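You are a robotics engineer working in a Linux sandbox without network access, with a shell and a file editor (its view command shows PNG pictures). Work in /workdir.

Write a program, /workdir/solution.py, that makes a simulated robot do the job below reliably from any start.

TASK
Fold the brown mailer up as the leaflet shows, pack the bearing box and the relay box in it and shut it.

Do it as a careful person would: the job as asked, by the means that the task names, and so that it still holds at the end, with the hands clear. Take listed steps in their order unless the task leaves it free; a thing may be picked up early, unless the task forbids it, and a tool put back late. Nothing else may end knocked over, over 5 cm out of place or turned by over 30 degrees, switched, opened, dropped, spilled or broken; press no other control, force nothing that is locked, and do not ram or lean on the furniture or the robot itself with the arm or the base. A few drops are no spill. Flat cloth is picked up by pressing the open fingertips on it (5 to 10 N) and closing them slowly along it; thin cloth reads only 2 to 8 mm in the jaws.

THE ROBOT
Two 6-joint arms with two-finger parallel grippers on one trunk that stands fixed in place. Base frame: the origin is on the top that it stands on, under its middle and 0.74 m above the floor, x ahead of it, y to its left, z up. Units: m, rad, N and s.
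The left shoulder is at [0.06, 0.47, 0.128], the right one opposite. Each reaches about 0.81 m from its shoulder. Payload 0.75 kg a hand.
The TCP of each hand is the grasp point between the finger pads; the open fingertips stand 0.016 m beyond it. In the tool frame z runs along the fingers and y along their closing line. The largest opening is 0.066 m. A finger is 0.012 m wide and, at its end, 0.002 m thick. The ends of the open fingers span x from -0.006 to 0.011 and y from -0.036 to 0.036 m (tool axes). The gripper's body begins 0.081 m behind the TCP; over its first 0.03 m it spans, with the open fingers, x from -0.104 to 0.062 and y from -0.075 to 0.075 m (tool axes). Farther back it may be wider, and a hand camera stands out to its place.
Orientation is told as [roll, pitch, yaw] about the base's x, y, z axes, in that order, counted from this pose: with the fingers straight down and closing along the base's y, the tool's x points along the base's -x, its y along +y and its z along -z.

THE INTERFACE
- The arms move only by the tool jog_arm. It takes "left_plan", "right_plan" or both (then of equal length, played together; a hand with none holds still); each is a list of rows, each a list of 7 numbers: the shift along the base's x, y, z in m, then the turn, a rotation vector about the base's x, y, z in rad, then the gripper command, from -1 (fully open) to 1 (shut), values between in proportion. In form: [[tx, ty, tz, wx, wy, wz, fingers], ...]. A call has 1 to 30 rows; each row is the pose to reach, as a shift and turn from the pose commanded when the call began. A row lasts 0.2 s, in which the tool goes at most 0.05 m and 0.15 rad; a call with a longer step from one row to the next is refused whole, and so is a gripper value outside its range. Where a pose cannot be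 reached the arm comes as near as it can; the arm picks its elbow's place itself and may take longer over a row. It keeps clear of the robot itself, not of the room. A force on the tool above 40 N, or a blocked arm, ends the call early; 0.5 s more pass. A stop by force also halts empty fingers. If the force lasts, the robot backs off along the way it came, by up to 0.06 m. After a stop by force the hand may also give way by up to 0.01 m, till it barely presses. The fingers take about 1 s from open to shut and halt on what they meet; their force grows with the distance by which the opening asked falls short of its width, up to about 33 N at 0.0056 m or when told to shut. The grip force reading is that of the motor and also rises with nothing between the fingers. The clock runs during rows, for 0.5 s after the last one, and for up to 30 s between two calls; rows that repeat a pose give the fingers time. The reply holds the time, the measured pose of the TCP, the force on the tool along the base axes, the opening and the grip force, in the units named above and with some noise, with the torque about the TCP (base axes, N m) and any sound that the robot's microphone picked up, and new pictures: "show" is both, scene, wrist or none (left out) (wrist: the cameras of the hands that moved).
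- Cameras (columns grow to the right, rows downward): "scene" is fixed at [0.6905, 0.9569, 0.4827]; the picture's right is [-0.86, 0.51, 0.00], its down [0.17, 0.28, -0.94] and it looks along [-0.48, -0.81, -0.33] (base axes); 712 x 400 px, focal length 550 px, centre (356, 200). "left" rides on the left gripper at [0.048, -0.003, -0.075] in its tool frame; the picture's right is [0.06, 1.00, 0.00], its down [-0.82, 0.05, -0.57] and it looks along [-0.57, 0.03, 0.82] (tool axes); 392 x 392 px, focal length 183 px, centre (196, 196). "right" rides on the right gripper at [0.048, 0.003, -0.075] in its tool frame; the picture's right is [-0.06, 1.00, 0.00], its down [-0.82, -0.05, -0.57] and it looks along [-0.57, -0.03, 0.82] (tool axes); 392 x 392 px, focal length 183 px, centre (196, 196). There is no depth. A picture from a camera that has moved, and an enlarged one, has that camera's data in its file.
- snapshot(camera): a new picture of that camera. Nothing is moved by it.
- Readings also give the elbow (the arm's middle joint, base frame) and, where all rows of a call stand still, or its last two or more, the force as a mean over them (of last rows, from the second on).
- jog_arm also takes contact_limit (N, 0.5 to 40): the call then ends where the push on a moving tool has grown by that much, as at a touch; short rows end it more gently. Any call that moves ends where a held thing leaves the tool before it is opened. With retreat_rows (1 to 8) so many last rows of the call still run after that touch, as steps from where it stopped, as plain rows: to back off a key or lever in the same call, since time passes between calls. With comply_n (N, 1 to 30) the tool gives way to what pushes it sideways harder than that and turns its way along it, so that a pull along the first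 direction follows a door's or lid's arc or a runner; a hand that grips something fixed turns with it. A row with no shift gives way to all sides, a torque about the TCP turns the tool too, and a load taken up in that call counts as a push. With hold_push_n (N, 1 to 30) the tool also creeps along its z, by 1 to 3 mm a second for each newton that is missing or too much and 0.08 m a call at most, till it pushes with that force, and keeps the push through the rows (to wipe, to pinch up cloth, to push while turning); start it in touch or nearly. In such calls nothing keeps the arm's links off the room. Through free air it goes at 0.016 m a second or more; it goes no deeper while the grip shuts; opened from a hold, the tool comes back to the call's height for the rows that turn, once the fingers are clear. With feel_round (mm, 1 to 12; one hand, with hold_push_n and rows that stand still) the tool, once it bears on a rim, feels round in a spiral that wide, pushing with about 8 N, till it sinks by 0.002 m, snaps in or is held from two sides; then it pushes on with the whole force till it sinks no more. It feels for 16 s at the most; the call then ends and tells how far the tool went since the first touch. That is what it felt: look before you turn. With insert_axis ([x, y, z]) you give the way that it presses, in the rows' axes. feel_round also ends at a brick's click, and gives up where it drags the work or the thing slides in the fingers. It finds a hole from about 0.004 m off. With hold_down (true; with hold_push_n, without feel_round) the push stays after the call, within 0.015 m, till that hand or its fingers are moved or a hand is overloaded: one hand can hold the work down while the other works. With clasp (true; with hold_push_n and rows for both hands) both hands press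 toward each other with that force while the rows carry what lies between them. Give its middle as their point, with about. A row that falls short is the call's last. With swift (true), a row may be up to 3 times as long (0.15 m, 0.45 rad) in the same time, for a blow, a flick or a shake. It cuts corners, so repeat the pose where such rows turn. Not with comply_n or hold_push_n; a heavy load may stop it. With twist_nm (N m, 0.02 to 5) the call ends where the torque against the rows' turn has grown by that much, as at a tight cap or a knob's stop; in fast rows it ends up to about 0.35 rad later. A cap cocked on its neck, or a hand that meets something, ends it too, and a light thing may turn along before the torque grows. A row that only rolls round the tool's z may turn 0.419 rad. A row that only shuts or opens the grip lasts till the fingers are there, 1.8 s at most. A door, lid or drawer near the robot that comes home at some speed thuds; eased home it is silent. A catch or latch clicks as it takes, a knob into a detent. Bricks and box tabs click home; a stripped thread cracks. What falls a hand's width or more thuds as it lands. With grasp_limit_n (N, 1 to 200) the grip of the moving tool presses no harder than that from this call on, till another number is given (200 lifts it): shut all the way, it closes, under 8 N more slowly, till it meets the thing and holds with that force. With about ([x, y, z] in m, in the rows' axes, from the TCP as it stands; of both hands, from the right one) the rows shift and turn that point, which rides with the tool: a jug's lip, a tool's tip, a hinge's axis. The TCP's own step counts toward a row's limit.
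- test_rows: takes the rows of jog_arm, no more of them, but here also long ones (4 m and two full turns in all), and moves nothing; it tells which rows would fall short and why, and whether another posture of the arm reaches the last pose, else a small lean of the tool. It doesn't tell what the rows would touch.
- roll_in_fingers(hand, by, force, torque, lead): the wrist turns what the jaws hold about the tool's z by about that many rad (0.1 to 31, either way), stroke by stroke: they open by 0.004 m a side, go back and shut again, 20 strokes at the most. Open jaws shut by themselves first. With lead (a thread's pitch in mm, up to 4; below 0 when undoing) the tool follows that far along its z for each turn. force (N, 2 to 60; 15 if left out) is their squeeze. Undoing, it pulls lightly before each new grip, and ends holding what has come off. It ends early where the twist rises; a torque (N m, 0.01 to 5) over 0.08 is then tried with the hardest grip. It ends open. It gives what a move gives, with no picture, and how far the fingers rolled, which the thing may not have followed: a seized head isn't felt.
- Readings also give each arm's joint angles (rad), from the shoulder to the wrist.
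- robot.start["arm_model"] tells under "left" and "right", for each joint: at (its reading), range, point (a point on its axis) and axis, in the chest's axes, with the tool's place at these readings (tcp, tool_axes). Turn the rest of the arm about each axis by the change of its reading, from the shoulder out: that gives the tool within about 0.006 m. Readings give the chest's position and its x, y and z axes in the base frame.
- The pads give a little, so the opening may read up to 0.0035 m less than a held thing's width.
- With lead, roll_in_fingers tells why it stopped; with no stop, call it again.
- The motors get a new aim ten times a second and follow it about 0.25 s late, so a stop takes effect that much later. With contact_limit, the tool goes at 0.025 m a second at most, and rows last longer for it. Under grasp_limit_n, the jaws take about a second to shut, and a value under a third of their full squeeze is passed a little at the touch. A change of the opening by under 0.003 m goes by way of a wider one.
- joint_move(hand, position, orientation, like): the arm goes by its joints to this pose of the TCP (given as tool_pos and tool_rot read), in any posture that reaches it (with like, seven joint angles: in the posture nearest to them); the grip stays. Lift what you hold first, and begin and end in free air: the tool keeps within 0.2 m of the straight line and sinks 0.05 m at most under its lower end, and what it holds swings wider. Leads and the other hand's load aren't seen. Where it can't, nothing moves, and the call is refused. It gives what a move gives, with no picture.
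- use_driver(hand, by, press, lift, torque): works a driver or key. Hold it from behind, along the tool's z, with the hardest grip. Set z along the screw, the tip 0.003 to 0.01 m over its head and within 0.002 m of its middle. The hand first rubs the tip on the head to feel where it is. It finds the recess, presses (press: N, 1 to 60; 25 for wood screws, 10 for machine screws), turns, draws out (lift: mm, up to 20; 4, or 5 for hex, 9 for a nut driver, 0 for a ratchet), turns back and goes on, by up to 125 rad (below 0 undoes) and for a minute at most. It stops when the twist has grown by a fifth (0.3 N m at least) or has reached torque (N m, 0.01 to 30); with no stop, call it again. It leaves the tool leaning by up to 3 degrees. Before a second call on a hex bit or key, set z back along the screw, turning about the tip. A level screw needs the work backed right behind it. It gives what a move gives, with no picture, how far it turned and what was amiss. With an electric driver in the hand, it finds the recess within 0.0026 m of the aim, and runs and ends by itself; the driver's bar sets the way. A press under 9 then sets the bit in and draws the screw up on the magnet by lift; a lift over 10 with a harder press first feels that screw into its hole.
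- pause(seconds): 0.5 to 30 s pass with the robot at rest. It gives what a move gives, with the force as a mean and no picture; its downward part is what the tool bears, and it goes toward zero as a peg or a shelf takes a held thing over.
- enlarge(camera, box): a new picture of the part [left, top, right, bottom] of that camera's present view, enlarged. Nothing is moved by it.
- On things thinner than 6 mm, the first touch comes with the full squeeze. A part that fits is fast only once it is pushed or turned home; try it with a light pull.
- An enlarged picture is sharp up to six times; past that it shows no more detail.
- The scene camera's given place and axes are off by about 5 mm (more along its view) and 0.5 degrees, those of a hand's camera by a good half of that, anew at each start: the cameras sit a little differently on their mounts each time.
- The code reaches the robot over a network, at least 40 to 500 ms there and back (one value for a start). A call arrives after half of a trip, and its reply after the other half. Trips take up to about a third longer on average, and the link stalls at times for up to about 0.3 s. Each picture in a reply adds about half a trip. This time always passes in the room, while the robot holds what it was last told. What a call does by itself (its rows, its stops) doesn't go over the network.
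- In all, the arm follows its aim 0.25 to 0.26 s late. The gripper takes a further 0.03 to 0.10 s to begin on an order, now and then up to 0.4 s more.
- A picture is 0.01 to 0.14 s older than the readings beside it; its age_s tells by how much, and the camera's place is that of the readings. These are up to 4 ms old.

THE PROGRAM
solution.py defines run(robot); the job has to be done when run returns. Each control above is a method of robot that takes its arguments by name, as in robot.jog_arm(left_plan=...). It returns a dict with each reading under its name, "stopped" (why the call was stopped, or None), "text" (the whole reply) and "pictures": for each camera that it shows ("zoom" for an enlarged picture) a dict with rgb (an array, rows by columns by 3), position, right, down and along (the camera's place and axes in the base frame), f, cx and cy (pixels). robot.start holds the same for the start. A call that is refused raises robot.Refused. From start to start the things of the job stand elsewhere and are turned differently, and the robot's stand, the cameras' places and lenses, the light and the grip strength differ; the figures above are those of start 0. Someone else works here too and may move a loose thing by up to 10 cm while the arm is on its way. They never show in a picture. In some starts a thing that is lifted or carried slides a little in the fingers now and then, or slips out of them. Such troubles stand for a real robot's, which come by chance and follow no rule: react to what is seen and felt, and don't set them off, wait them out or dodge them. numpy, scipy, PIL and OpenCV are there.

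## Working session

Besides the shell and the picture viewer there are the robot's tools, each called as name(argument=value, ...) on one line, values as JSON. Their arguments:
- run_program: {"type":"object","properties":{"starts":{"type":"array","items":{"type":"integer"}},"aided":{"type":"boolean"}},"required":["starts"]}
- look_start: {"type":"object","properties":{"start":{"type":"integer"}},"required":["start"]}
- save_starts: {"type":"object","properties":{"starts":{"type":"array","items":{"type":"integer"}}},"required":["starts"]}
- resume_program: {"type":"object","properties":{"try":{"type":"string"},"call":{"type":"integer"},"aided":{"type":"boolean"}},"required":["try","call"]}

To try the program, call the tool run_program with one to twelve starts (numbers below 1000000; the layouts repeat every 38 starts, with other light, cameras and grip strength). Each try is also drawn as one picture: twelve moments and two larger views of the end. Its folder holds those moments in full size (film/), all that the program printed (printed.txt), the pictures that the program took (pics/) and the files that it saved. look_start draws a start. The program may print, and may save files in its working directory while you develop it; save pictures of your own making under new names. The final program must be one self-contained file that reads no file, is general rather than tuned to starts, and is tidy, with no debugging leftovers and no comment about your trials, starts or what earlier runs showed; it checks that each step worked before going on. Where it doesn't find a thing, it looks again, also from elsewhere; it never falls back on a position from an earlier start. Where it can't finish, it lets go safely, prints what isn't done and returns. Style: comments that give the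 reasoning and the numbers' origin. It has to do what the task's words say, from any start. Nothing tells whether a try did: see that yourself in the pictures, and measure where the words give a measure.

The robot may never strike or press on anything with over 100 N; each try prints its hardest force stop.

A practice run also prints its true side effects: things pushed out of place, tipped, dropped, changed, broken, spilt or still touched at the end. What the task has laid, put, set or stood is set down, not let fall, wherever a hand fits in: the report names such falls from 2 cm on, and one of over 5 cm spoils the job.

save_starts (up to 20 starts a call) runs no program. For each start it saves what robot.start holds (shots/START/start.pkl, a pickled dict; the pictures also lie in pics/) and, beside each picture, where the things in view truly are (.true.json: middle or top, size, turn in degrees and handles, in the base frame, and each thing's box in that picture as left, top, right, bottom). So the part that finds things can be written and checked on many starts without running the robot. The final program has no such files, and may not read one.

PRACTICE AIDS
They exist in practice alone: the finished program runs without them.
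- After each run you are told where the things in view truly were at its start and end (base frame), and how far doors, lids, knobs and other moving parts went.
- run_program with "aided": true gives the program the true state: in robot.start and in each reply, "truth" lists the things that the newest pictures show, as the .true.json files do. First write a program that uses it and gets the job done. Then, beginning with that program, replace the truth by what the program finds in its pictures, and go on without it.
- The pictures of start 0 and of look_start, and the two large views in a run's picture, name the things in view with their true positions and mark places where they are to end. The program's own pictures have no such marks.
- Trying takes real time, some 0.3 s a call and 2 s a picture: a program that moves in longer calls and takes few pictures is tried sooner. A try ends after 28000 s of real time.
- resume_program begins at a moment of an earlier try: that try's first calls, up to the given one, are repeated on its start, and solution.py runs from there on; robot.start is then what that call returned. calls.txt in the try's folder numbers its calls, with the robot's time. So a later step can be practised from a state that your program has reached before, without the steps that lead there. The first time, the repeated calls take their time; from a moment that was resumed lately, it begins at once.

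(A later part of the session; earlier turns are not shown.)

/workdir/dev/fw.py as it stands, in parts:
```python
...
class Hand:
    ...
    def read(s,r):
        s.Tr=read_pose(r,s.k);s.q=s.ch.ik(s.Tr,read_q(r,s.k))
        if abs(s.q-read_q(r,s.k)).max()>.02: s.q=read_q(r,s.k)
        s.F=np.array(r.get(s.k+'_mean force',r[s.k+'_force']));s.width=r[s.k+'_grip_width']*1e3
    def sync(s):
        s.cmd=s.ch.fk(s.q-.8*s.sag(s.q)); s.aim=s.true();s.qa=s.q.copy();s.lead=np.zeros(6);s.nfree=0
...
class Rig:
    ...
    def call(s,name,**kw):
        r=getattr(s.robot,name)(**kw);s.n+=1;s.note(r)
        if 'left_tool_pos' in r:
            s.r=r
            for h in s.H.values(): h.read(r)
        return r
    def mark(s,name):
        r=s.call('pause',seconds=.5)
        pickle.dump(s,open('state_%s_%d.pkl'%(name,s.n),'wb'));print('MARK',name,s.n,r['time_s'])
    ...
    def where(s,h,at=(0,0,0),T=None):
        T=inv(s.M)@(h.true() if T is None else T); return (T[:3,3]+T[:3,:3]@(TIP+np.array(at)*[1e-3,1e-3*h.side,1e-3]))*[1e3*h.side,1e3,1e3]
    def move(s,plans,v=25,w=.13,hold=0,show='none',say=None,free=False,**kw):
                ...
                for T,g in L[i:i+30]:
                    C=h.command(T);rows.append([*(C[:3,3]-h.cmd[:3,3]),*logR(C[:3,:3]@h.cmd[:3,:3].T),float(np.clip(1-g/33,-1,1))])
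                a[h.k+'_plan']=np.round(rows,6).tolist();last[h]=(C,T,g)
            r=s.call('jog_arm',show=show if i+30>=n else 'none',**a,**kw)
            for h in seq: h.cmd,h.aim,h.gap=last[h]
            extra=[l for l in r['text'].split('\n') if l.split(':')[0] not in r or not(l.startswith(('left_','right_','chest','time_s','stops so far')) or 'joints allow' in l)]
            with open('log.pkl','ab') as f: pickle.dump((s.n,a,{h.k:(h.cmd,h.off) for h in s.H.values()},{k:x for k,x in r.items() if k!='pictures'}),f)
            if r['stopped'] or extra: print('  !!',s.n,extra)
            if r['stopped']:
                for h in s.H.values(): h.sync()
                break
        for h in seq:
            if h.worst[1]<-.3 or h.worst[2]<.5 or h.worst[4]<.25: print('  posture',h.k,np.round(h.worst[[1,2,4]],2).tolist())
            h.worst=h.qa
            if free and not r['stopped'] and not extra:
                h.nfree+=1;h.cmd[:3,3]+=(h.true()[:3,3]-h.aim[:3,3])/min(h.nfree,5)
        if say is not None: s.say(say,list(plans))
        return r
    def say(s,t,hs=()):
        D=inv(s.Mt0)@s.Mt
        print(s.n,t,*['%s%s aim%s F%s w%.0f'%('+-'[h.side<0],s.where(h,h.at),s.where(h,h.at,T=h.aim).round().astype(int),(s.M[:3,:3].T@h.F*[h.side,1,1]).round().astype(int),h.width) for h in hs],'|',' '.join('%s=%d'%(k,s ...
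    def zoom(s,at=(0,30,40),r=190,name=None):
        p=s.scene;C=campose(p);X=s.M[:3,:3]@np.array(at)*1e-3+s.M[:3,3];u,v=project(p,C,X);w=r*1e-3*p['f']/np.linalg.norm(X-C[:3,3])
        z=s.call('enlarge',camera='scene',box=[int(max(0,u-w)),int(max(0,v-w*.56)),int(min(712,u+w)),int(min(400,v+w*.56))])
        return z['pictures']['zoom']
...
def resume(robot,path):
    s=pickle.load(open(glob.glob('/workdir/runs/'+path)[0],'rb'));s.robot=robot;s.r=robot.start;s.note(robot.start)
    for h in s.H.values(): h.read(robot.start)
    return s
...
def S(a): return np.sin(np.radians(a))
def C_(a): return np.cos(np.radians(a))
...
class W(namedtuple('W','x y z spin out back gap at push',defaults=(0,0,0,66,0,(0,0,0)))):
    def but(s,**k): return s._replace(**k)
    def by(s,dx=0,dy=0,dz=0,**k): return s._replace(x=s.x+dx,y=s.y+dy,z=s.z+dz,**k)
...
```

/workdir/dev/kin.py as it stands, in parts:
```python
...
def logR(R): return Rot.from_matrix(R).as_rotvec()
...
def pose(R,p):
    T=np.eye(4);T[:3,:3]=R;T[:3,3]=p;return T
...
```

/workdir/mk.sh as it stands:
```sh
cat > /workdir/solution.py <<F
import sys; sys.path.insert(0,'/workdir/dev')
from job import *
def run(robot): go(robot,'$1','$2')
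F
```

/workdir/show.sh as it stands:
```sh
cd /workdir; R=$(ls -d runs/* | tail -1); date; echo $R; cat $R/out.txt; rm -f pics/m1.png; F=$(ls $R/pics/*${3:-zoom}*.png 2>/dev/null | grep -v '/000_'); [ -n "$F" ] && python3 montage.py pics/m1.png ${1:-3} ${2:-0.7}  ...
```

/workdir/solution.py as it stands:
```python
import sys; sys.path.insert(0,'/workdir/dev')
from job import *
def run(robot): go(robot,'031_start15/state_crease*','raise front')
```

View /workdir/pics/m1.png

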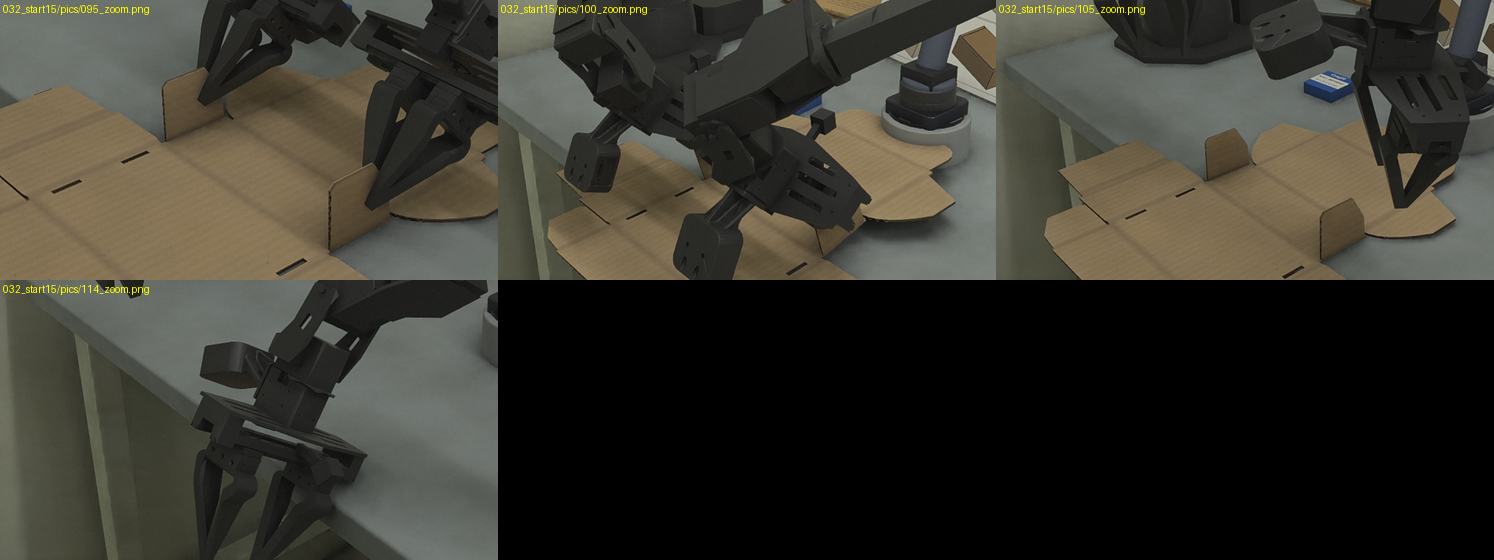

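```bash
cd /workdir && cat montage.py | head -20; ls shots/5/pics; python3 montage.py pics/m1.png 2 1.0 shots/5/pics/*scene.png shots/14/pics/*scene.png shots/18/pics/*scene.png shots/19/pics/*scene.png; cat ortho.py
```

```text
import sys
from PIL import Image, ImageDraw
def montage(files,out,cols,scale=1.0,crop=None,labels=None):
    ims=[Image.open(f).convert('RGB') for f in files]
    if crop: ims=[i.crop(crop) for i in ims]
    ims=[i.resize((int(i.width*scale),int(i.height*scale)),Image.LANCZOS) for i in ims]
    w=max(i.width for i in ims);h=max(i.height for i in ims)
    rows=(len(ims)+cols-1)//cols
    M=Image.new('RGB',(w*cols,h*rows))
    d=ImageDraw.Draw(M)
    for k,i in enumerate(ims):
        M.paste(i,((k%cols)*w,(k//cols)*h))
        d.text(((k%cols)*w+3,(k//cols)*h+3),labels[k] if labels else '/'.join(files[k].split('/')[-3:]),fill=(255,255,0))
    M.save(out)
if __name__=='__main__':
    montage(sys.argv[4:],sys.argv[1],int(sys.argv[2]),float(sys.argv[3]))
000_left.json
000_left.png
000_left.true.json
000_right.json
000_right.png
000_right.true.json
000_scene.json
000_scene.png
000_scene.true.json
import json,numpy as np,cv2,glob
from PIL import Image
def load(f):
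    p=json.load(open(f.replace('.png','.json'))); p['rgb']=np.array(Image.open(f).convert('RGB')); return p
def proj(p,X):
    d=X-np.array(p['position']); z=d@np.array(p['along'])
    return np.stack([p['cx']+p['f']*(d@np.array(p['right']))/z,p['cy']+p['f']*(d@np.array(p['down']))/z],-1)
def ortho(ps,c,a,res=0.0003,xr=(-.24,.24),yr=(-.13,.29),z=0.003):
    R=np.array([[np.cos(a),-np.sin(a),0],[np.sin(a),np.cos(a),0],[0,0,1]])
    xs=np.arange(*xr,res);ys=np.arange(yr[1],yr[0],-res)
    X,Y=np.meshgrid(xs,ys);P=np.stack([X,Y,0*X+z],-1)@R.T+[c[0],c[1],0]
    out=np.zeros(X.shape+(3,),np.uint8)
    for p in ps:
        uv=proj(p,P).astype(np.float32)-.5
        im=cv2.remap(p['rgb'],uv[...,0],uv[...,1],cv2.INTER_LINEAR)
        h,w=p['rgb'].shape[:2]
        ok=(uv[...,0]>1)&(uv[...,0]<w-2)&(uv[...,1]>1)&(uv[...,1]<h-2)
        out[ok]=im[ok]
    return out,xs,ys
if __name__=='__main__':
    for n,c,a in [('003_start8',(.195,-.059),77),('003_start5',(.142,-.005),-95)]:
        ps=[load(f) for f in sorted(glob.glob(f'runs/{n}/pics/*zoom.png'))]
        o,xs,ys=ortho(ps,c,np.radians(a))
        for v in np.arange(-.24,.3,.02):
            i=int(round((v-xs[0])/.0003)); cv2.line(o,(i,0),(i,12),(255,0,0)); cv2.putText(o,'%d'%round(v*1000),(i-12,25),0,.4,(255,0,0))
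            i=int(round((ys[0]-v)/.0003)); cv2.line(o,(0,i),(12,i),(255,0,0)); cv2.putText(o,'%d'%round(v*1000),(14,i+4),0,.4,(255,0,0))
        Image.fromarray(o).save(f'pics/ortho_{n}.png')
```

View /workdir/pics/m1.png

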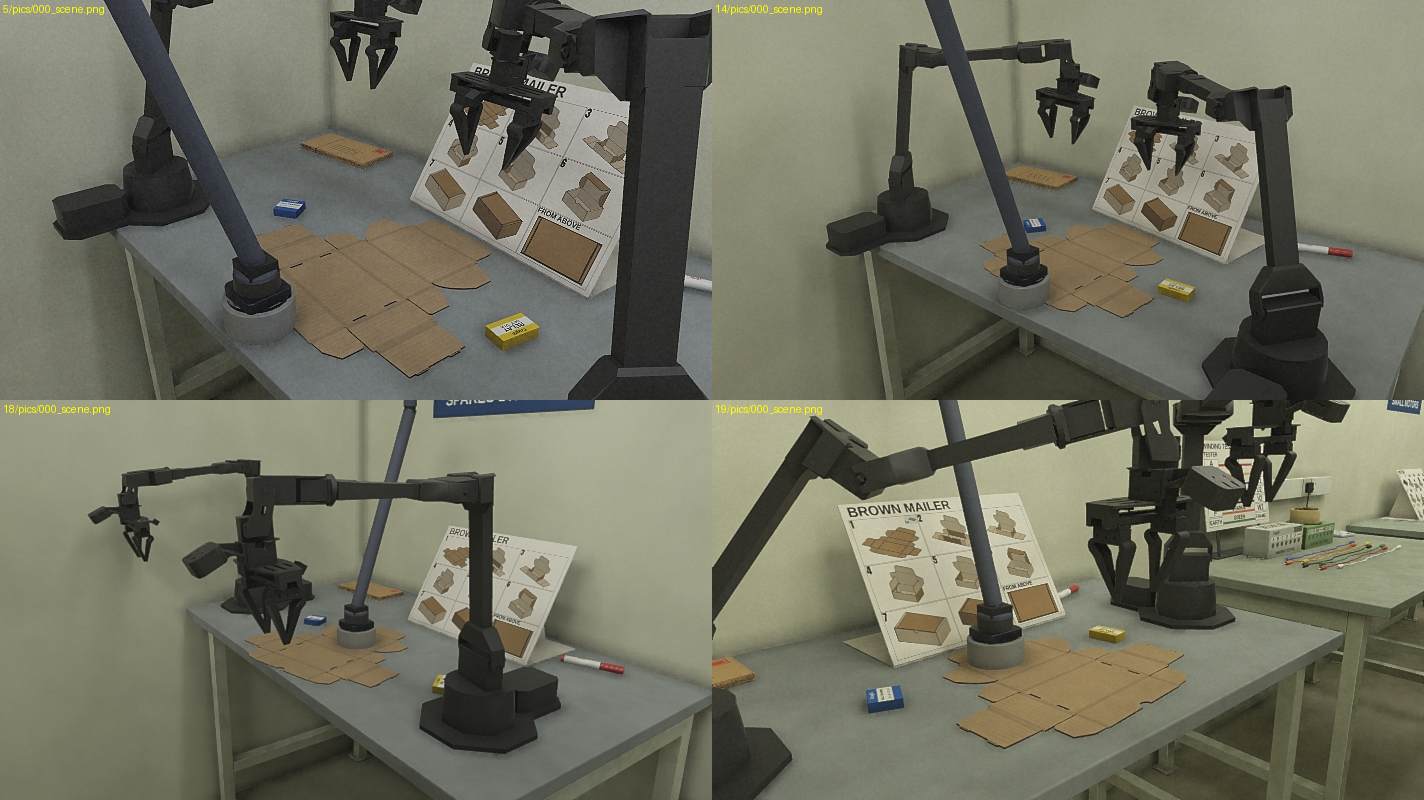

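```bash
cd /workdir && cat > dev/job.py <<'F'
from fw import *
import sys
def truth(g):
    g.M=g.M@inv(g.Mt0)@g.Mt;g.Mt0=g.Mt.copy()
    if (g.things['brown mailer'].get('tilt') or 0)>12: raise RuntimeError('tilted')
def here(g,h,**k):
    x,y,z=g.where(h,(0,h.goal.at,0));return h.goal.but(x=x,y=y,z=z,**k)
NO=(0,0,0)
def press(g,goals,f,say=None):
    g.go({h:[p.by(dz=30),p.by(dz=8)] for h,p in goals.items()},free=.6)
    g.go({h:[p.by(dz=1),p.but(push=(0,0,-8))] for h,p in goals.items()},v=4)
    g.go({h:here(g,h,push=(0,0,-f)) for h in goals},say=say)
def unpress(g,hs,up=40):
    P={h:here(g,h,push=NO) for h in hs};g.go({h:[p,p.by(dz=up)] for h,p in P.items()})
def about_x(p,y0,a,turn=1):
    dy,dz=p.y-y0,p.z-1.5
    return p.but(y=y0+dy*C_(a)-dz*S(a),z=1.5+dy*S(a)+dz*C_(a),back=p.back-a*turn)
def carried(g,h,p,M):
    D=inv(g.M)@M;X=D[:3,:3]@[p.x*h.side,p.y,p.z]+D[:3,3]*1e3
    return p.but(x=X[0]*h.side,y=X[1],spin=p.spin+h.side*np.degrees(logR(D[:3,:3])[2]))
def between(A,B,t): return pose(rv(logR(B[:3,:3]@A[:3,:3].T)*t)@A[:3,:3],A[:3,3]+t*(B[:3,3]-A[:3,3]))
def s_drag(g):
    hs=(g.P,g.N);truth(g)
    M1=pose(Rz(np.pi/2),[max(.2,g.M[0,3]+.01),0,0])
    press(g,{h:W(125,0,4,90,0,0,0) for h in hs},12,'press')
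    g.go({h:[carried(g,h,h.goal,between(g.M,M1,t)) for t in np.linspace(.1,1,6)] for h in hs},v=10,say='drag')
    unpress(g,hs);truth(g)
Crease=namedtuple('Crease','x y ux uy L')
FRONT=Crease(45,-54,0,-1,59.5);BEAR=Crease(89.9,79,1,0,50.8);INNER=Crease(159.1,0,1,0,58.4)
def at_crease(c,s,z,tilt,gap,at,pu=0,pz=0):
    return W(c.x+s*c.ux,c.y+s*c.uy,z,90*c.ux,tilt*c.ux,tilt*c.uy,gap,at,(pu*c.ux,pu*c.uy,pz))
def pinch_up(g,h,c,margin=4):
    for i in range(3):
        truth(g)
        press(g,{h:at_crease(c,c.L+margin-66,4,2.3,66,-33)},20)
        s=(h.goal.x-c.x)*c.ux+(h.goal.y-c.y)*c.uy;z=h.goal.z
        g.go({h:at_crease(c,s,z,2.3,46,margin/2-33,-2,-20)},hold=3,say='pinch',grasp_limit_n=7)
        w=h.width
        g.go({h:at_crease(c,s,z,-40,46,margin/2-31,0,-18)},w=.07,say='roll')
        ok=h.width>50
        g.go({h:h.goal.but(gap=66,at=-33)},grasp_limit_n=200)
        unpress(g,[h],30)
        if ok: return True
def push_over(g,h,c,a0,top,dwell,lam=20,gap=40):
    d=(c.L*S(a0)-5)/C_(lam)
    def at(a,f=0,n=0):
        l=np.interp(a,[90,140],[lam,12])
        if a<=90-lam: return at_crease(c,c.L*C_(a)+1.5-d*S(lam),1.5+c.L*S(a)-d*C_(lam),l,gap,gap/2,-f*C_(a))
        return at_crease(c,(c.L-d)*C_(a)+1.5*S(a),1.5+(c.L-d)*S(a)-1.5*C_(a),l,gap,gap/2,-n*S(a),n*C_(a))
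    p=at(a0)
    g.go({h:[p.by(12*c.ux,12*c.uy,45),p.by(12*c.ux,12*c.uy,0)]},free=.6,say='beside')
    g.go({h:[at(a,2.5) for a in np.linspace(a0,90-lam,6)]+[at(a) for a in np.linspace(90-lam,top,8)[1:]]+[at(top,n=5)]},v=8,say='over')
    g.call('pause',seconds=dwell);p=at(top/2)
    g.go({h:[at(a) for a in np.linspace(top,top/2,5)]+[p.by(8*c.ux,8*c.uy,0),p.by(8*c.ux,8*c.uy,40)]},say='off')
def hold(g,h): 
    g.go({h:W(128,15,80,90,0,0,46)});press(g,{h:W(128,15,4,90,0,0,46)},20,'hold')
def front_ear(g,h):
    truth(g);y0=-54-38*C_(g.ang['front']);r=36
    def at(a,gap=66,z=28): return W(89.9+r*C_(a)+4*S(a),y0+r*S(a)-1.5*C_(a),z,0,8,0,gap,-gap/2)
    g.go({h:[at(-25,z=80),at(-25)]},free=.6)
    g.go({h:[at(a) for a in range(-10,111,20)]+[at(a,r*S(a)+4) for a in(130,145,160)]+[at(176,0).but(at=-3)]},v=10,hold=12,say='pinched',grasp_limit_n=8)
    g.go({h:[at(160,20),at(140,36),at(120,50),at(120,50,80)]},say='ear',grasp_limit_n=200)
def s_front(g):
    B,A=g.P,g.N
    g.go({A:W(170,15,80,90,10,0,46),B:W(70,-50,60,0,0,0,66,-33)})
    if not pinch_up(g,B,FRONT,3): return True
    g.go({B:W(80,-100,70,0,15,-10,40)});truth(g);hold(g,A)
    push_over(g,B,FRONT,18,143,12);g.zoom((0,0,50),200)
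def ears(g,B):
    front_ear(g,B);g.zoom((0,0,50),200)
    g.go({B:W(100,60,80,90,0,0,66,-33)})
    if not pinch_up(g,B,BEAR): return True
    push_over(g,B,BEAR,20,172,1.5)
def s_earsP(g): return ears(g,g.P)
def s_earsN(g):
    unpress(g,[g.N],80);truth(g);hold(g,g.P);return ears(g,g.N)
def go(robot,src,stages):
    sys.stdout=open('out.txt','w',buffering=1)
    g=resume(robot,src)
    for s in stages.split():
        if globals()['s_'+s](g): print('FAILED',s);return
        g.mark(s)
F
sh mk.sh '008_start15/state_cal*' 'drag front earsP earsN'
```

```text
(no output)
```

resume_program(try="008_start15", call=7, aided=true)

```text
start 15: the program ran to its end; ended at 158 s after 66 calls; force stops 2, the hardest at 40 N; side effects: spares mailer right side is still touched; picture: runs/033_start15/film.png
truly, at the start (base frame, m): brown mailer middle [0.168, -0.023, 0.002], turned 90.0 degrees; bearing box middle [0.031, -0.185, 0.008], turned 96.0 degrees; brown mailer inside top [0.164, -0.023, 0.003], turned 90.0 degrees; relay box middle [0.049, 0.185, 0.009], turned -166.0 degrees; brown mailer right front ear middle [0.25, 0.09, 0.002], turned to -0.0 degrees (shut 90.0, open 0.0); brown mailer front wall middle [0.251, -0.023, 0.002], turned to 0.0 degrees (shut 90.0, open 0.0); brown mailer left front ear middle [0.249, -0.137, 0.002], turned to -0.0 degrees (shut 90.0, open 0.0); brown mailer right outer wall middle [0.168, 0.1, 0.002], turned to -0.0 degrees (shut 90.0, open 0.0); brown mailer right wall top middle [0.168, 0.133, 0.002], turned to 0.0 degrees (shut 90.0, open 0.0); brown mailer left inner wall middle [0.167, -0.211, 0.002], turned to 0.0 degrees (shut 90.0, open 0.0); brown mailer right inner wall middle [0.168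, 0.165, 0.002], turned to 0.0 degrees (shut 90.0, open 0.0); brown mailer left wall top middle [0.167, -0.179, 0.002], turned to 0.0 degrees (shut 90.0, open 0.0); brown mailer left outer wall middle [0.167, -0.146, 0.002], turned to -0.0 degrees (shut 90.0, open 0.0); brown mailer right back ear middle [0.086, 0.091, 0.002], turned to 0.0 degrees (shut 90.0, open 0.0); brown mailer back wall middle [0.084, -0.023, 0.002], turned to -0.0 degrees (shut 90.0, open 0.0); brown mailer left back ear middle [0.085, -0.137, 0.002], turned to 0.0 degrees (shut 90.0, open 0.0)
truly, at the end (base frame, m): brown mailer middle [0.168, -0.002, 0.002], turned 93.0 degrees; bearing box middle [0.031, -0.185, 0.008], turned 96.0 degrees; brown mailer inside top [0.164, -0.002, 0.003], turned 93.0 degrees; relay box middle [0.049, 0.185, 0.009], turned -166.0 degrees; brown mailer right outer wall middle [0.161, 0.121, 0.002], turned to -0.0 degrees (shut 90.0, open 0.0); brown mailer right wall top middle [0.159, 0.154, 0.002], turned to 1.3 degrees (shut 90.0, open 0.0); brown mailer right inner wall middle [0.157, 0.186, 0.003], turned to 0.6 degrees (shut 90.0, open 0.0); brown mailer left back ear middle [0.09, -0.093, 0.025], turned to 96.5 degrees (shut 90.0, open 0.0); brown mailer right front ear middle [0.225, 0.115, 0.028], turned to 1.2 degrees (shut 90.0, open 0.0); brown mailer right back ear middle [0.081, 0.081, 0.025], turned to 96.8 degrees (shut 90.0, open 0.0); brown mailer left outer wall middle [0.174, -0.125, 0.002], turned to 0.2 degrees (shut 90.0, open 0.0); brown mailer back wall middle [0.084, -0.006, 0.002], turned to 0.0 degrees (shut 90.0, open 0.0); brown mailer left lid wing middle [0.008, -0.114, 0.002], turned to 1.2 degrees (shut 90.0, open 0.0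); brown mailer left wall top middle [0.176, -0.157, 0.002], turned to 0.8 degrees (shut 90.0, open 0.0); brown mailer front wall middle [0.232, 0.002, 0.029], turned to 69.3 degrees (shut 90.0, open 0.0); brown mailer right lid wing middle [-0.004, 0.092, 0.002], turned to 1.1 degrees (shut 90.0, open 0.0)
truly, parts that move: brown mailer right front ear turns from 90 (shut) to 0 (open) degrees: -0 at the start, -0 to 2.3 on the way, 1.2 at the end; brown mailer front wall turns from 90 (shut) to 0 (open) degrees: 0 at the start, 0 to 118.3 on the way, 69.3 at the end; brown mailer left front ear turns from 90 (shut) to 0 (open) degrees: -0 at the start, -0.8 to 5 on the way, 4.8 at the end; brown mailer right outer wall turns from 90 (shut) to 0 (open) degrees: -0 at the start, -0.2 to 0.7 on the way, -0 at the end; brown mailer right wall top turns from 90 (shut) to 0 (open) degrees: 0 at the start, 0 to 1.5 on the way, 1.3 at the end; brown mailer left inner wall turns from 90 (shut) to 0 (open) degrees: 0 at the start, 0 to 1.2 on the way, 0.9 at the end; brown mailer right inner wall turns from 90 (shut) to 0 (open) degrees: 0 at the start, -0.1 to 0.7 on the way, 0.6 at the end; brown mailer left wall top turns from 90 (shut) to 0 (open) degrees: 0 at the start, 0 to 1.3 on the way, 0.8 at the end
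```

```bash
cd /workdir && sh show.sh 3 0.7
```

```text
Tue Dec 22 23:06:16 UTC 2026
runs/033_start15
10 press +[125.7   0.5   4.7] aim[126   1   5] F[-15  -5   6] w0 -[126.    1.9   3.2] aim[126   2   3] F[-7 -3 14] w0 |  | M [0 0] 0 t0
11 drag +[148.7 -24.9   4.7] aim[150 -35   5] F[-7  2 12] w0 -[103.2 -27.4   3.1] aim[102 -37   3] F[13  9 19] w0 | top-=1 | M [ 22 -26] 1 t0
MARK drag 13 26.0
18 pinch +[ 45.5 -49.3   5.2] aim[ 45 -50   5] F[-8 -8 19] w62 | top-=1 | M [0 0] 0 t0
19 roll +[ 45.4 -51.2   6.6] aim[ 45 -50   5] F[-3 -2 23] w58 | front=44 top-=1 | M [0 0] 0 t0
26 hold -[129.1  14.    3.2] aim[129  14   3] F[ 0  1 23] w46 | front=17 | M [0 0] 0 t0
27 beside +[  46.3 -119.     8.7] aim[  45 -119    6] F[-2 -2  5] w39 | front=17 | M [0 0] 0 t0
28 over +[ 50.6 -32.1  28.5] aim[ 45 -19  30] F[ -6 -10   1] w41 | bear-=1 front=112 | M [1 9] 3 t0
30 off +[ 45.3 -78.3  79.4] aim[ 45 -78  84] F[ 0  0 -7] w39 | bear-=1 front=69 wing-=1 | M [ 1 12] 4 t0
MARK front 32 69.9
35 pinched +[ 55.8 -67.7  27.4] aim[ 54 -63  28] F[5 1 2] w0 | bear-=1 fear+=1 front=92 top+=1 wing-=1 | M [0 0] 0 t0
36 ear +[ 78.3 -38.3  74.6] aim[ 75 -35  80] F[-1 -1 -7] w50 | bear-=1 fear+=1 front=71 top+=1 wing-=1 | M [0 3] 1 t0
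42 pinch +[79.  78.9  4. ] aim[79 79  4] F[ 8  0 26] w61 | bear-=1 fear+=1 top+=1 | M [0 0] 0 t0
  !! 43 ['stopped in row 10 (left hand): the force on the tool passed its limit at 40 N (the readings are from after the stop); the commanded pose is now the measured one']
43 roll +[78.7 78.7  6.1] aim[79 79  6] F[-7  0  4] w60 | bear+=14 bear-=1 top+=1 | M [0 0] 0 t0
46 beside +[146.4  81.4   5. ] aim[147  79   6] F[-3  0  5] w40 | bear+=14 bear-=1 fear+=1 | M [0 0] 0 t0
47 over +[52.1 77.5  9.9] aim[53 79  8] F[16  1 11] w41 | bear+=172 bear-=1 front=69 | M [-1  1] 1 t0
49 off +[101.9  78.2  75.4] aim[102  79  79] F[ 0  0 -7] w40 | bear+=96 bear-=1 fear+=1 front=69 | M [-1  1] 1 t0
MARK earsP 50 109.8
55 hold +[128.3  15.3   4.4] aim[128  15   5] F[-6 -1 24] w45 | bear+=96 bear-=1 fear+=1 front=69 top+=1 | M [0 0] 0 t0
58 pinched -[ 55.4 -67.4  28.7] aim[ 54 -63  28] F[5 1 3] w0 | bear+=96 fear+=1 fear-=5 front=84 inner-=1 top+=1 top-=1 wing+=1 | M [1 5] -2 t0
59 ear -[ 77.4 -36.1  76.2] aim[ 75 -36  80] F[ 0 -1 -7] w50 | bear+=96 fear+=1 fear-=4 front=70 top+=1 wing+=1 | M [-1  9] -4 t0
65 pinch -[78.6 80.4  3.5] aim[80 79  3] F[ 2  1 20] w60 | bear+=96 bear-=1 fear+=1 fear-=4 top+=1 wing-=1 | M [0 0] 0 t0
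66 roll -[77.5 79.9  3.9] aim[80 79  3] F[20  2 27] w55 | bear+=96 bear-=50 fear+=1 top+=1 wing-=1 | M [0 0] 0 t0
  !! 68 ["right hand out of reach, approached as far as the arm can: row 3 (row 3: the arm would meet the robot's body; short by 0.006 m and 0.0 rad)"]
  !! 69 ['stopped in row 11 (right hand): the force on the tool passed its limit at 40 N (the readings are from after the stop); the commanded pose is now the measured one']
69 beside -[148.2  77.4   1. ] aim[148  77   1] F[7 0 0] w40 | bear+=96 bear-=21 fear+=1 fear-=4 top+=1 wing-=1 | M [0 0] 0 t0
70 over -[50.2 78.7  9.3] aim[53 79  8] F[12 -1  5] w41 | bear+=96 bear-=172 fear+=1 front=69 top+=1 wing-=1 | M [0 0] 0 t0
72 off -[101.4  79.1  78.6] aim[102  79  79] F[-2 -1 -8] w40 | bear+=96 bear-=96 fear+=1 front=69 top+=1 wing+=1 wing-=1 | M [0 0] 0 t0
MARK earsN 73 158.2
```

View /workdir/pics/m1.png

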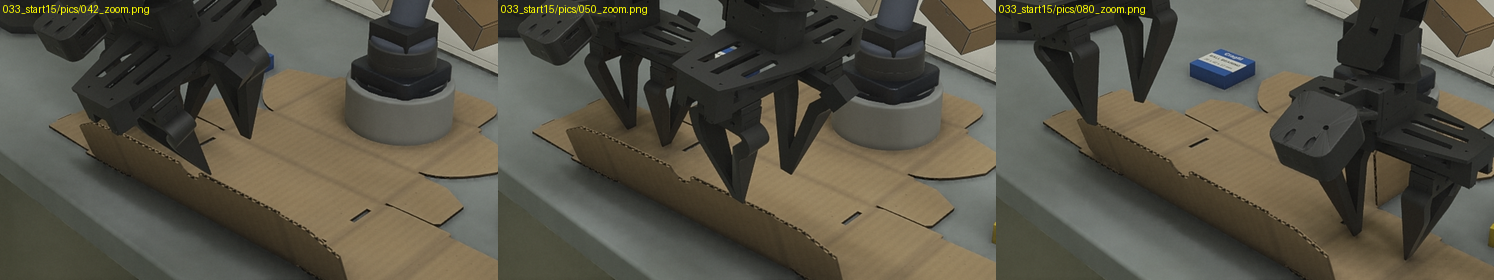

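```bash
cd /workdir && python3 - <<'F'
s=open('dev/job.py').read()
i=s.index('def front_ear');j=s.index('def go(')
s=s[:i]+'''def front_grip(a,gap,x=45,r=34,lean=15,**k): return W(x,-54-r*C_(a),1.5+r*S(a),0,lean,a-90,gap,**k)
def front_wall(g,B,A,a0=17,lam=20):
    c=FRONT;d=(c.L*S(a0)-5)/C_(lam)
    def at(a,f=0): return at_crease(c,c.L*C_(a)+1.5-d*S(lam),1.5+c.L*S(a)-d*C_(lam),lam,40,20,-f)
    p=at(a0)
    g.go({B:p.by(0,-12,30)},free=.7);g.go({B:p.by(0,-12,0)},say='beside')
    g.go({B:[at(a,2) for a in np.linspace(a0,70,6)],A:A.goal.but(push=(0,-2,-20))},v=8,say='arc')
    g.go({B:[front_grip(70,30,lean=0,at=13,push=(0,2,0)),front_grip(70,0,lean=0)],A:[A.goal,A.goal,A.goal,A.goal.but(push=(0,0,-20))]},v=6,hold=2,say='grip')
    unpress(g,[A],60)
    g.go({B:[front_grip(a,0,lean=0) for a in np.linspace(70,135,8)]+[front_grip(140,0,lean=0,push=(0,0,-6))]},say='over')
    g.call('pause',seconds=15);g.say('held',[B]);g.zoom((0,0,50),200)
    g.go({B:[front_grip(a,0,lean=0) for a in np.linspace(135,84,6)]})
    g.go({B:[front_grip(84,30,lean=0),front_grip(84,30,r=80,lean=0)]},say='off')
def front_ear(g,h):
    truth(g);w=g.ang['front']
    def at(a,gap,t=34,r=40): return W(89.9+r*C_(a),-54-t*C_(w)+r*S(a)*S(w),1.5+t*S(w)+r*S(a)*C_(w),a,12*C_(a),12*S(a)+w-90,gap)
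    g.go({h:at(0,30,80)},free=.7);g.go({h:[at(0,30),at(0,0)]},hold=2,say='ear grip')
    g.go({h:[at(a,0) for a in range(10,161,10)]},w=.14,say='spun');g.call('pause',seconds=10);g.zoom((0,0,50),200)
    g.go({h:[at(a,0) for a in range(150,89,-10)]})
    g.go({h:[at(90,30),at(90,30,80)]},say='ear')
def s_front(g):
    B,A=g.P,g.N
    g.go({A:W(170,15,80,90,10,0,46),B:W(70,-50,60,0,0,0,66,-33)})
    if not pinch_up(g,B,FRONT,3): return True
    g.go({B:W(80,-100,70,0,15,-10,40)});truth(g);hold(g,A)
    front_wall(g,B,A)
def ears(g,B,A):
    truth(g);hold(g,A);front_ear(g,B)
    g.go({B:W(100,60,80,90,0,0,66,-33)})
    if not pinch_up(g,B,BEAR): return True
    push_over(g,B,BEAR,20,172,.5);unpress(g,[A],80)
def s_earsP(g): return ears(g,g.P,g.N)
def s_earsN(g): return ears(g,g.N,g.P)
'''+s[j:]
s=s.replace("margin/2-31,0,-18)","margin/2-31,0,-12)").replace("W(128,15,80,90,0,0,46)","W(145,15,80,90,0,0,46)").replace("W(128,15,4,90,0,0,46)","W(145,15,4,90,0,0,46)")
s=s.replace("""v=10,say='drag')
    unpress""","""v=10,say='drag',free=1)
    g.go({h:h.goal for h in hs},hold=1,say='drag')
    for h in hs: h.bias=np.zeros(3)
    unpress""")
s=s.replace("g.go({h:[p.by(12*c.ux,12*c.uy,45),p.by(12*c.ux,12*c.uy,0)]},free=.6,say='beside')","g.go({h:p.by(12*c.ux,12*c.uy,30)},free=.7);g.go({h:p.by(12*c.ux,12*c.uy,0)},say='beside')")
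s=s.replace("max(.2,","max(.21,")
open('dev/job.py','w').write(s)
s=open('dev/fw.py').read()
s=s.replace("""        if r['stopped']:
            for h in s.H.values(): h.sync();h.wrench""","""        if r['stopped'] or 'out of reach' in r['text']:
            for h in s.H.values(): h.sync();h.wrench""")
open('dev/fw.py','w').write(s)
F
sh mk.sh '008_start15/state_cal*' 'drag front earsP earsN'
```

```text
(no output)
```

resume_program(try="008_start15", call=7, aided=true)

```text
start 15: the program ran to its end; ended at 207 s after 85 calls; force stops 0; side effects: none; picture: runs/034_start15/film.png
truly, at the start (base frame, m): brown mailer middle [0.168, -0.023, 0.002], turned 90.0 degrees; bearing box middle [0.031, -0.185, 0.008], turned 96.0 degrees; brown mailer inside top [0.164, -0.023, 0.003], turned 90.0 degrees; relay box middle [0.049, 0.185, 0.009], turned -166.0 degrees; brown mailer right front ear middle [0.25, 0.09, 0.002], turned to -0.0 degrees (shut 90.0, open 0.0); brown mailer front wall middle [0.251, -0.023, 0.002], turned to 0.0 degrees (shut 90.0, open 0.0); brown mailer left front ear middle [0.249, -0.137, 0.002], turned to -0.0 degrees (shut 90.0, open 0.0); brown mailer right outer wall middle [0.168, 0.1, 0.002], turned to -0.0 degrees (shut 90.0, open 0.0); brown mailer right wall top middle [0.168, 0.133, 0.002], turned to 0.0 degrees (shut 90.0, open 0.0); brown mailer left inner wall middle [0.167, -0.211, 0.002], turned to 0.0 degrees (shut 90.0, open 0.0); brown mailer right inner wall middle [0.168, 0.165, 0.002], turned to 0.0 degrees (shut 90.0, open 0.0); brown mailer left wall top middle [0.167, -0.179, 0.002], turned to 0.0 degrees (shut 90.0, open 0.0); brown mailer left outer wall middle [0.167, -0.146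, 0.002], turned to -0.0 degrees (shut 90.0, open 0.0); brown mailer right back ear middle [0.086, 0.091, 0.002], turned to 0.0 degrees (shut 90.0, open 0.0); brown mailer back wall middle [0.084, -0.023, 0.002], turned to -0.0 degrees (shut 90.0, open 0.0); brown mailer left back ear middle [0.085, -0.137, 0.002], turned to 0.0 degrees (shut 90.0, open 0.0)
truly, at the end (base frame, m): brown mailer middle [0.217, 0.002, 0.002], turned 91.0 degrees; bearing box middle [0.031, -0.185, 0.008], turned 96.0 degrees; brown mailer inside top [0.213, 0.002, 0.003], turned 91.0 degrees; relay box middle [0.049, 0.185, 0.009], turned -166.0 degrees; brown mailer left back ear middle [0.137, -0.088, 0.025], turned to 93.9 degrees (shut 90.0, open 0.0); brown mailer right front ear middle [0.249, 0.093, 0.032], turned to 90.1 degrees (shut 90.0, open 0.0); brown mailer right wall top middle [0.213, 0.158, 0.002], turned to -0.7 degrees (shut 90.0, open 0.0); brown mailer right outer wall middle [0.214, 0.125, 0.002], turned to 0.1 degrees (shut 90.0, open 0.0); brown mailer right inner wall middle [0.212, 0.191, 0.002], turned to 0.6 degrees (shut 90.0, open 0.0); brown mailer right back ear middle [0.133, 0.089, 0.025], turned to 94.1 degrees (shut 90.0, open 0.0); brown mailer left outer wall middle [0.22, -0.121, 0.002], turned to 0.1 degrees (shut 90.0, open 0.0); brown mailer left front ear middle [0.253, -0.087, 0.032], turned to 89.4 degrees (shut 90.0, open 0.0); brown mailer left lid wing middle [0.054, -0.105, 0.002], turned to 1.2 degrees (shut 90.0, open 0.0); brown mailer back wall middle [0.133, 0.0, 0.002], turned to -0.0 degrees (shut 90.0, open 0.0); brown mailer left wall top middle [0.221, -0.153, 0.002], turned to -0.7 degrees (shut 90.0, open 0.0); brown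 mailer lid middle [0.051, -0.002, 0.002], turned to 0.1 degrees (shut 90.0, open 0.0)
truly, parts that move: brown mailer right front ear turns from 90 (shut) to 0 (open) degrees: -0 at the start, -9.9 to 156.6 on the way, 90.1 at the end; brown mailer front wall turns from 90 (shut) to 0 (open) degrees: 0 at the start, 0 to 141.2 on the way, 82.8 at the end; brown mailer left front ear turns from 90 (shut) to 0 (open) degrees: -0 at the start, -9.9 to 157.2 on the way, 89.4 at the end; brown mailer right outer wall turns from 90 (shut) to 0 (open) degrees: -0 at the start, -0.1 to 0.7 on the way, 0.1 at the end; brown mailer right wall top turns from 90 (shut) to 0 (open) degrees: 0 at the start, -0.7 to 0.7 on the way, -0.7 at the end; brown mailer left inner wall turns from 90 (shut) to 0 (open) degrees: 0 at the start, 0 to 1 on the way, 0.6 at the end; brown mailer right inner wall turns from 90 (shut) to 0 (open) degrees: 0 at the start, 0 to 0.9 on the way, 0.6 at the end; brown mailer left wall top turns from 90 (shut) to 0 (open) degrees: 0 at the start, -0.8 to 1.1 on the way, -0.7 at the end
```

```bash
cd /workdir && sed -i 's/abs(s.ang\[k\])>=1/abs(s.ang[k])>=3/' dev/fw.py; sh show.sh 3 0.7
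```

```text
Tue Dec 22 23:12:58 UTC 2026
runs/034_start15
10 press +[125.7  -0.    4.7] aim[126   0   5] F[-13  -3   7] w0 -[126.5   1.9   3. ] aim[127   2   3] F[-8 -3 11] w0 |  | M [0 0] 0 t0
11 drag +[148.8 -35.2   4.8] aim[150 -46   5] F[-6  3 14] w0 -[102.9 -36.2   3.1] aim[102 -47   3] F[12 10 19] w0 | top-=1 | M [ 23 -35] 0 t0
12 drag +[150.6 -43.8   4.8] aim[150 -46   5] F[13 12 18] w0 -[101.  -46.1   3.4] aim[102 -47   3] F[13 10 17] w0 | top-=1 | M [ 24 -45] 1 t0
MARK drag 14 27.0
19 pinch +[ 44.9 -49.5   5.6] aim[ 45 -50   5] F[-2 -4 19] w61 | top-=1 | M [0 0] 0 t0
20 roll +[ 44.4 -50.8   3.6] aim[ 45 -50   5] F[-3  1 15] w51 | front=14 top-=1 | M [0 1] 0 t0
27 hold -[146.6  15.8   3.2] aim[147  15   3] F[-7 -4 19] w45 | front=14 | M [0 0] 0 t0
29 beside +[  45.8 -120.     6.9] aim[  45 -120    6] F[-3 -2  4] w40 | front=14 | M [0 0] 0 t0
30 arc +[ 49.3 -76.1  38.2] aim[ 45 -71  45] F[-18 -17  -4] w41 -[145.4  16.3   3.6] aim[147  15   3] F[-6  1 18] w45 | bear-=4 front=39 outer-=4 top-=1 wing-=2 | M [ 2 12] 4 t6
31 grip +[ 44.5 -61.7  35.8] aim[ 45 -66  33] F[16 12  2] w3 -[147.1  15.7   3.3] aim[147  15   3] F[-5 -1 20] w46 | bear-=1 front=62 inner-=1 wing-=1 | M [0 7] 2 t0
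33 over +[ 42.2 -30.6  27.7] aim[ 45 -28  23] F[-2  0 15] w2 | bear-=1 fear+=-2 fear-=-2 front=138 | M [ 1 -5] 2 t0
34 held +[ 42.3 -29.7  26.5] aim[ 45 -28  23] F[-2  0 13] w2 | bear-=1 fear+=-9 fear-=-9 front=141 | M [ 1 -5] 2 t0
37 off +[ 45.6 -63.1  76.7] aim[ 45 -62  81] F[ 0 -1 -7] w30 | bear-=1 fear+=-1 fear-=-1 front=84 wing-=1 | M [ 2 -5] 1 t0
MARK front 38 83.2
42 hold -[144.9  15.4   3.2] aim[145  15   3] F[-6 -3 26] w46 | bear-=1 fear+=-1 fear-=-1 front=84 wing-=1 | M [0 0] 0 t0
44 ear grip +[128.6 -57.   35. ] aim[130 -57  35] F[-1 -2  6] w2 | bear-=1 fear-=-1 front=82 wing-=1 | M [0 0] 0 t0
46 spun +[ 55.8 -43.   39. ] aim[ 52 -44  37] F[18  8 -1] w2 | bear-=1 fear+=156 fear-=-1 front=81 | M [0 0] 0 t0
50 ear +[ 90.8 -21.9  83.8] aim[ 90 -22  85] F[-1 -1 -7] w30 | bear-=1 fear+=90 fear-=-1 front=83 wing-=1 | M [-1 -1] 0 t0
55 pinch +[79.6 79.4  4.2] aim[79 79  4] F[ 9  2 21] w63 | bear-=1 fear+=90 fear-=-1 | M [0 0] 0 t0
56 roll +[77.3 79.2  6.5] aim[79 79  4] F[14  3 21] w57 | bear+=52 bear-=1 fear+=90 fear-=-1 | M [0 0] 0 t0
60 beside +[146.5  78.8   6.4] aim[147  79   6] F[-2  0  6] w40 | bear+=22 bear-=1 fear+=90 fear-=-1 | M [0 0] 0 t0
61 over +[51.9 78.1 10.5] aim[53 79  8] F[15  1  9] w40 | bear+=172 bear-=1 fear+=90 fear-=-1 front=83 | M [0 0] 0 t0
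63 off +[101.5  77.7  79.2] aim[102  79  79] F[-1  0 -8] w40 | bear+=94 bear-=1 fear+=90 fear-=-1 | M [0 0] 0 t0
MARK earsP 65 143.7
69 hold +[145.3  14.9   4.3] aim[145  15   4] F[-5 -1 26] w46 | bear+=94 bear-=1 fear+=90 fear-=-1 front=83 | M [0 0] 0 t0
71 ear grip -[128.9 -56.9  34.5] aim[130 -58  35] F[-2 -2  5] w2 | bear+=94 bear-=1 fear+=90 front=84 | M [0 0] 0 t0
73 spun -[ 53.5 -43.7  37.9] aim[ 52 -44  37] F[16  7  0] w2 | bear+=94 bear-=1 fear+=90 fear-=157 front=81 | M [0 0] -1 t0
77 ear -[ 90.7 -23.6  83.1] aim[ 90 -24  86] F[-1  0 -7] w30 | bear+=94 bear-=1 fear+=90 fear-=89 front=82 | M [0 0] -1 t0
82 pinch -[79.6 80.3  3.4] aim[80 79  3] F[ 5  1 20] w58 | bear+=94 bear-=1 fear+=90 fear-=89 wing-=1 | M [0 0] 0 t0
83 roll -[79.1 79.7  3.6] aim[80 79  3] F[14  3 20] w54 | bear+=94 bear-=50 fear+=90 fear-=89 wing-=1 | M [0 0] 0 t0
87 beside -[146.1  79.3   4.8] aim[147  79   6] F[-1 -1  5] w40 | bear+=94 bear-=20 fear+=90 fear-=89 wing-=1 | M [0 0] 0 t0
88 over -[52.2 78.7  9.2] aim[53 79  8] F[11  1  7] w41 | bear+=94 bear-=172 fear+=90 fear-=89 front=82 wing-=1 | M [0 0] 0 t0
90 off -[102.3  79.9  77.7] aim[102  79  79] F[-1  0 -7] w40 | bear+=94 bear-=94 fear+=90 fear-=89 wing-=1 | M [0 0] 0 t0
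MARK earsN 92 207.1
```

```bash
cd /workdir && cat >> dev/job.py <<'F'
def ear(a,lean,gap,d=0,r=26,t=36,**k):
    p=about_x(W(89.9,54+t,1.5+r,90,0,0,gap),54,a).but(back=lean,**k)
    return p.by(0,d*S(lean),d*C_(lean))
def s_back(g):
    A,B=g.P,g.N;truth(g);w=g.ang['front'];M0=g.M.copy()
    g.go({A:front_grip(w,30,r=85,lean=28),B:W(130,40,90,90,5,10,30)},free=.7)
    g.go({A:[front_grip(w,30,lean=28),front_grip(w,0,lean=28)]},hold=2,say='grip')
    def Mx(x): return pose(Rz(np.pi/2),[x,0,0])
    g.go({A:carried(g,A,front_grip(w,0,lean=28).by(dz=1),Mx(.327))},v=10,say='out');truth(g)
    g.go({B:ear(0,30,30,45)},free=.7);g.go({B:[ear(0,30,30),ear(0,30,0)]},hold=2,say='grip');g.zoom((0,40,60),200)
    def at(a):
        M=Mx(np.interp(a,[0,30,45,70],[.327,.327,.29,.21]));f=2.5*S(a+35)
        return {B:carried(g,B,ear(a,30-a*2/3,0,push=(0,-f,0)),M),A:carried(g,A,front_grip(92,0,lean=28,push=(0,f,0)),M)}
    for a in(30,60,90):
        L=[at(t) for t in np.linspace(a-25,a,6)];g.go({h:[l[h] for l in L] for h in(A,B)},v=10,say='raise')
    g.zoom((0,40,90),230);truth(g)
    g.go({B:here(g,B,push=(0,0,-15)),A:here(g,A,push=NO)},say='clamp')
    g.go({A:[A.goal.but(gap=36),A.goal.by(20,0,50,gap=36),W(170,-20,80,90,0,0,66)]},say='off');truth(g);g.zoom((0,20,60),200)
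def s_sideup(g):
    B=g.P
    if not pinch_up(g,B,INNER._replace(y=-15)): return True
F
sh mk.sh '034_start15/state_earsN*' 'back sideup'
```

```text
(no output)
```

resume_program(try="034_start15", call=92, aided=true)

```text
start 15: the program ran to its end; ended at 247 s after 22 calls; force stops 0; side effects: spares mailer left back ear is still touched; picture: runs/035_start15/film.png
truly, at the start (base frame, m): brown mailer middle [0.168, -0.023, 0.002], turned 90.0 degrees; bearing box middle [0.031, -0.185, 0.008], turned 96.0 degrees; brown mailer inside top [0.164, -0.023, 0.003], turned 90.0 degrees; relay box middle [0.049, 0.185, 0.009], turned -166.0 degrees; brown mailer right front ear middle [0.25, 0.09, 0.002], turned to -0.0 degrees (shut 90.0, open 0.0); brown mailer front wall middle [0.251, -0.023, 0.002], turned to 0.0 degrees (shut 90.0, open 0.0); brown mailer left front ear middle [0.249, -0.137, 0.002], turned to -0.0 degrees (shut 90.0, open 0.0); brown mailer right outer wall middle [0.168, 0.1, 0.002], turned to -0.0 degrees (shut 90.0, open 0.0); brown mailer right wall top middle [0.168, 0.133, 0.002], turned to 0.0 degrees (shut 90.0, open 0.0); brown mailer left inner wall middle [0.167, -0.211, 0.002], turned to 0.0 degrees (shut 90.0, open 0.0); brown mailer right inner wall middle [0.168, 0.165, 0.002], turned to 0.0 degrees (shut 90.0, open 0.0); brown mailer left wall top middle [0.167, -0.179, 0.002], turned to 0.0 degrees (shut 90.0, open 0.0); brown mailer left outer wall middle [0.167, -0.146, 0.002], turned to -0.0 degrees (shut 90.0, open 0.0); brown mailer right back ear middle [0.086, 0.091, 0.002], turned to 0.0 degrees (shut 90.0, open 0.0); brown mailer back wall middle [0.084, -0.023, 0.002],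 turned to -0.0 degrees (shut 90.0, open 0.0); brown mailer left back ear middle [0.085, -0.137, 0.002], turned to 0.0 degrees (shut 90.0, open 0.0)
truly, at the end (base frame, m): brown mailer middle [0.233, 0.006, 0.002], turned 94.0 degrees; bearing box middle [0.031, -0.185, 0.008], turned 96.0 degrees; brown mailer inside top [0.229, 0.005, 0.003], turned 94.0 degrees; relay box middle [0.049, 0.185, 0.009], turned -166.0 degrees; brown mailer left back ear middle [0.19, -0.086, 0.038], turned to 93.0 degrees (shut 90.0, open 0.0); brown mailer right inner wall middle [0.221, 0.192, 0.011], turned to 18.3 degrees (shut 90.0, open 0.0); brown mailer right wall top middle [0.223, 0.161, 0.002], turned to 0.0 degrees (shut 90.0, open 0.0); brown mailer right outer wall middle [0.225, 0.128, 0.002], turned to 0.3 degrees (shut 90.0, open 0.0); brown mailer left outer wall middle [0.241, -0.117, 0.002], turned to 0.1 degrees (shut 90.0, open 0.0); brown mailer left front ear middle [0.273, -0.082, 0.033], turned to 89.4 degrees (shut 90.0, open 0.0); brown mailer left lid wing middle [0.128, -0.105, 0.097], turned to 1.1 degrees (shut 90.0, open 0.0); brown mailer right front ear middle [0.262, 0.096, 0.033], turned to 93.5 degrees (shut 90.0, open 0.0); brown mailer back wall middle [0.164, 0.001, 0.027], turned to 58.2 degrees (shut 90.0, open 0.0); brown mailer left wall top middle [0.243, -0.15, 0.002], turned to -0.6 degrees (shut 90.0, open 0.0); brown mailer right back ear middle [0.179, 0.09, 0.038], turned to 94.0 degrees (shut 90.0, open 0.0); brown mailer lid middle [0.121, -0.002, 0.096], turned to 0.6 degrees (shut 90.0, open 0.0)
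truly, parts that move: brown mailer right front ear turns from 90 (shut) to 0 (open) degrees: -0 at the start, -9.9 to 156.6 on the way, 93.5 at the end; brown mailer front wall turns from 90 (shut) to 0 (open) degrees: 0 at the start, 0 to 141.2 on the way, 91.6 at the end; brown mailer left front ear turns from 90 (shut) to 0 (open) degrees: -0 at the start, -9.9 to 157.2 on the way, 89.4 at the end; brown mailer right outer wall turns from 90 (shut) to 0 (open) degrees: -0 at the start, -0.1 to 0.7 on the way, 0.3 at the end; brown mailer right wall top turns from 90 (shut) to 0 (open) degrees: 0 at the start, -0.7 to 6.4 on the way, 0 at the end; brown mailer left inner wall turns from 90 (shut) to 0 (open) degrees: 0 at the start, 0 to 1 on the way, 0.6 at the end; brown mailer right inner wall turns from 90 (shut) to 0 (open) degrees: 0 at the start, 0 to 41.3 on the way, 18.3 at the end; brown mailer left wall top turns from 90 (shut) to 0 (open) degrees: 0 at the start, -0.8 to 1.1 on the way, -0.6 at the end
```

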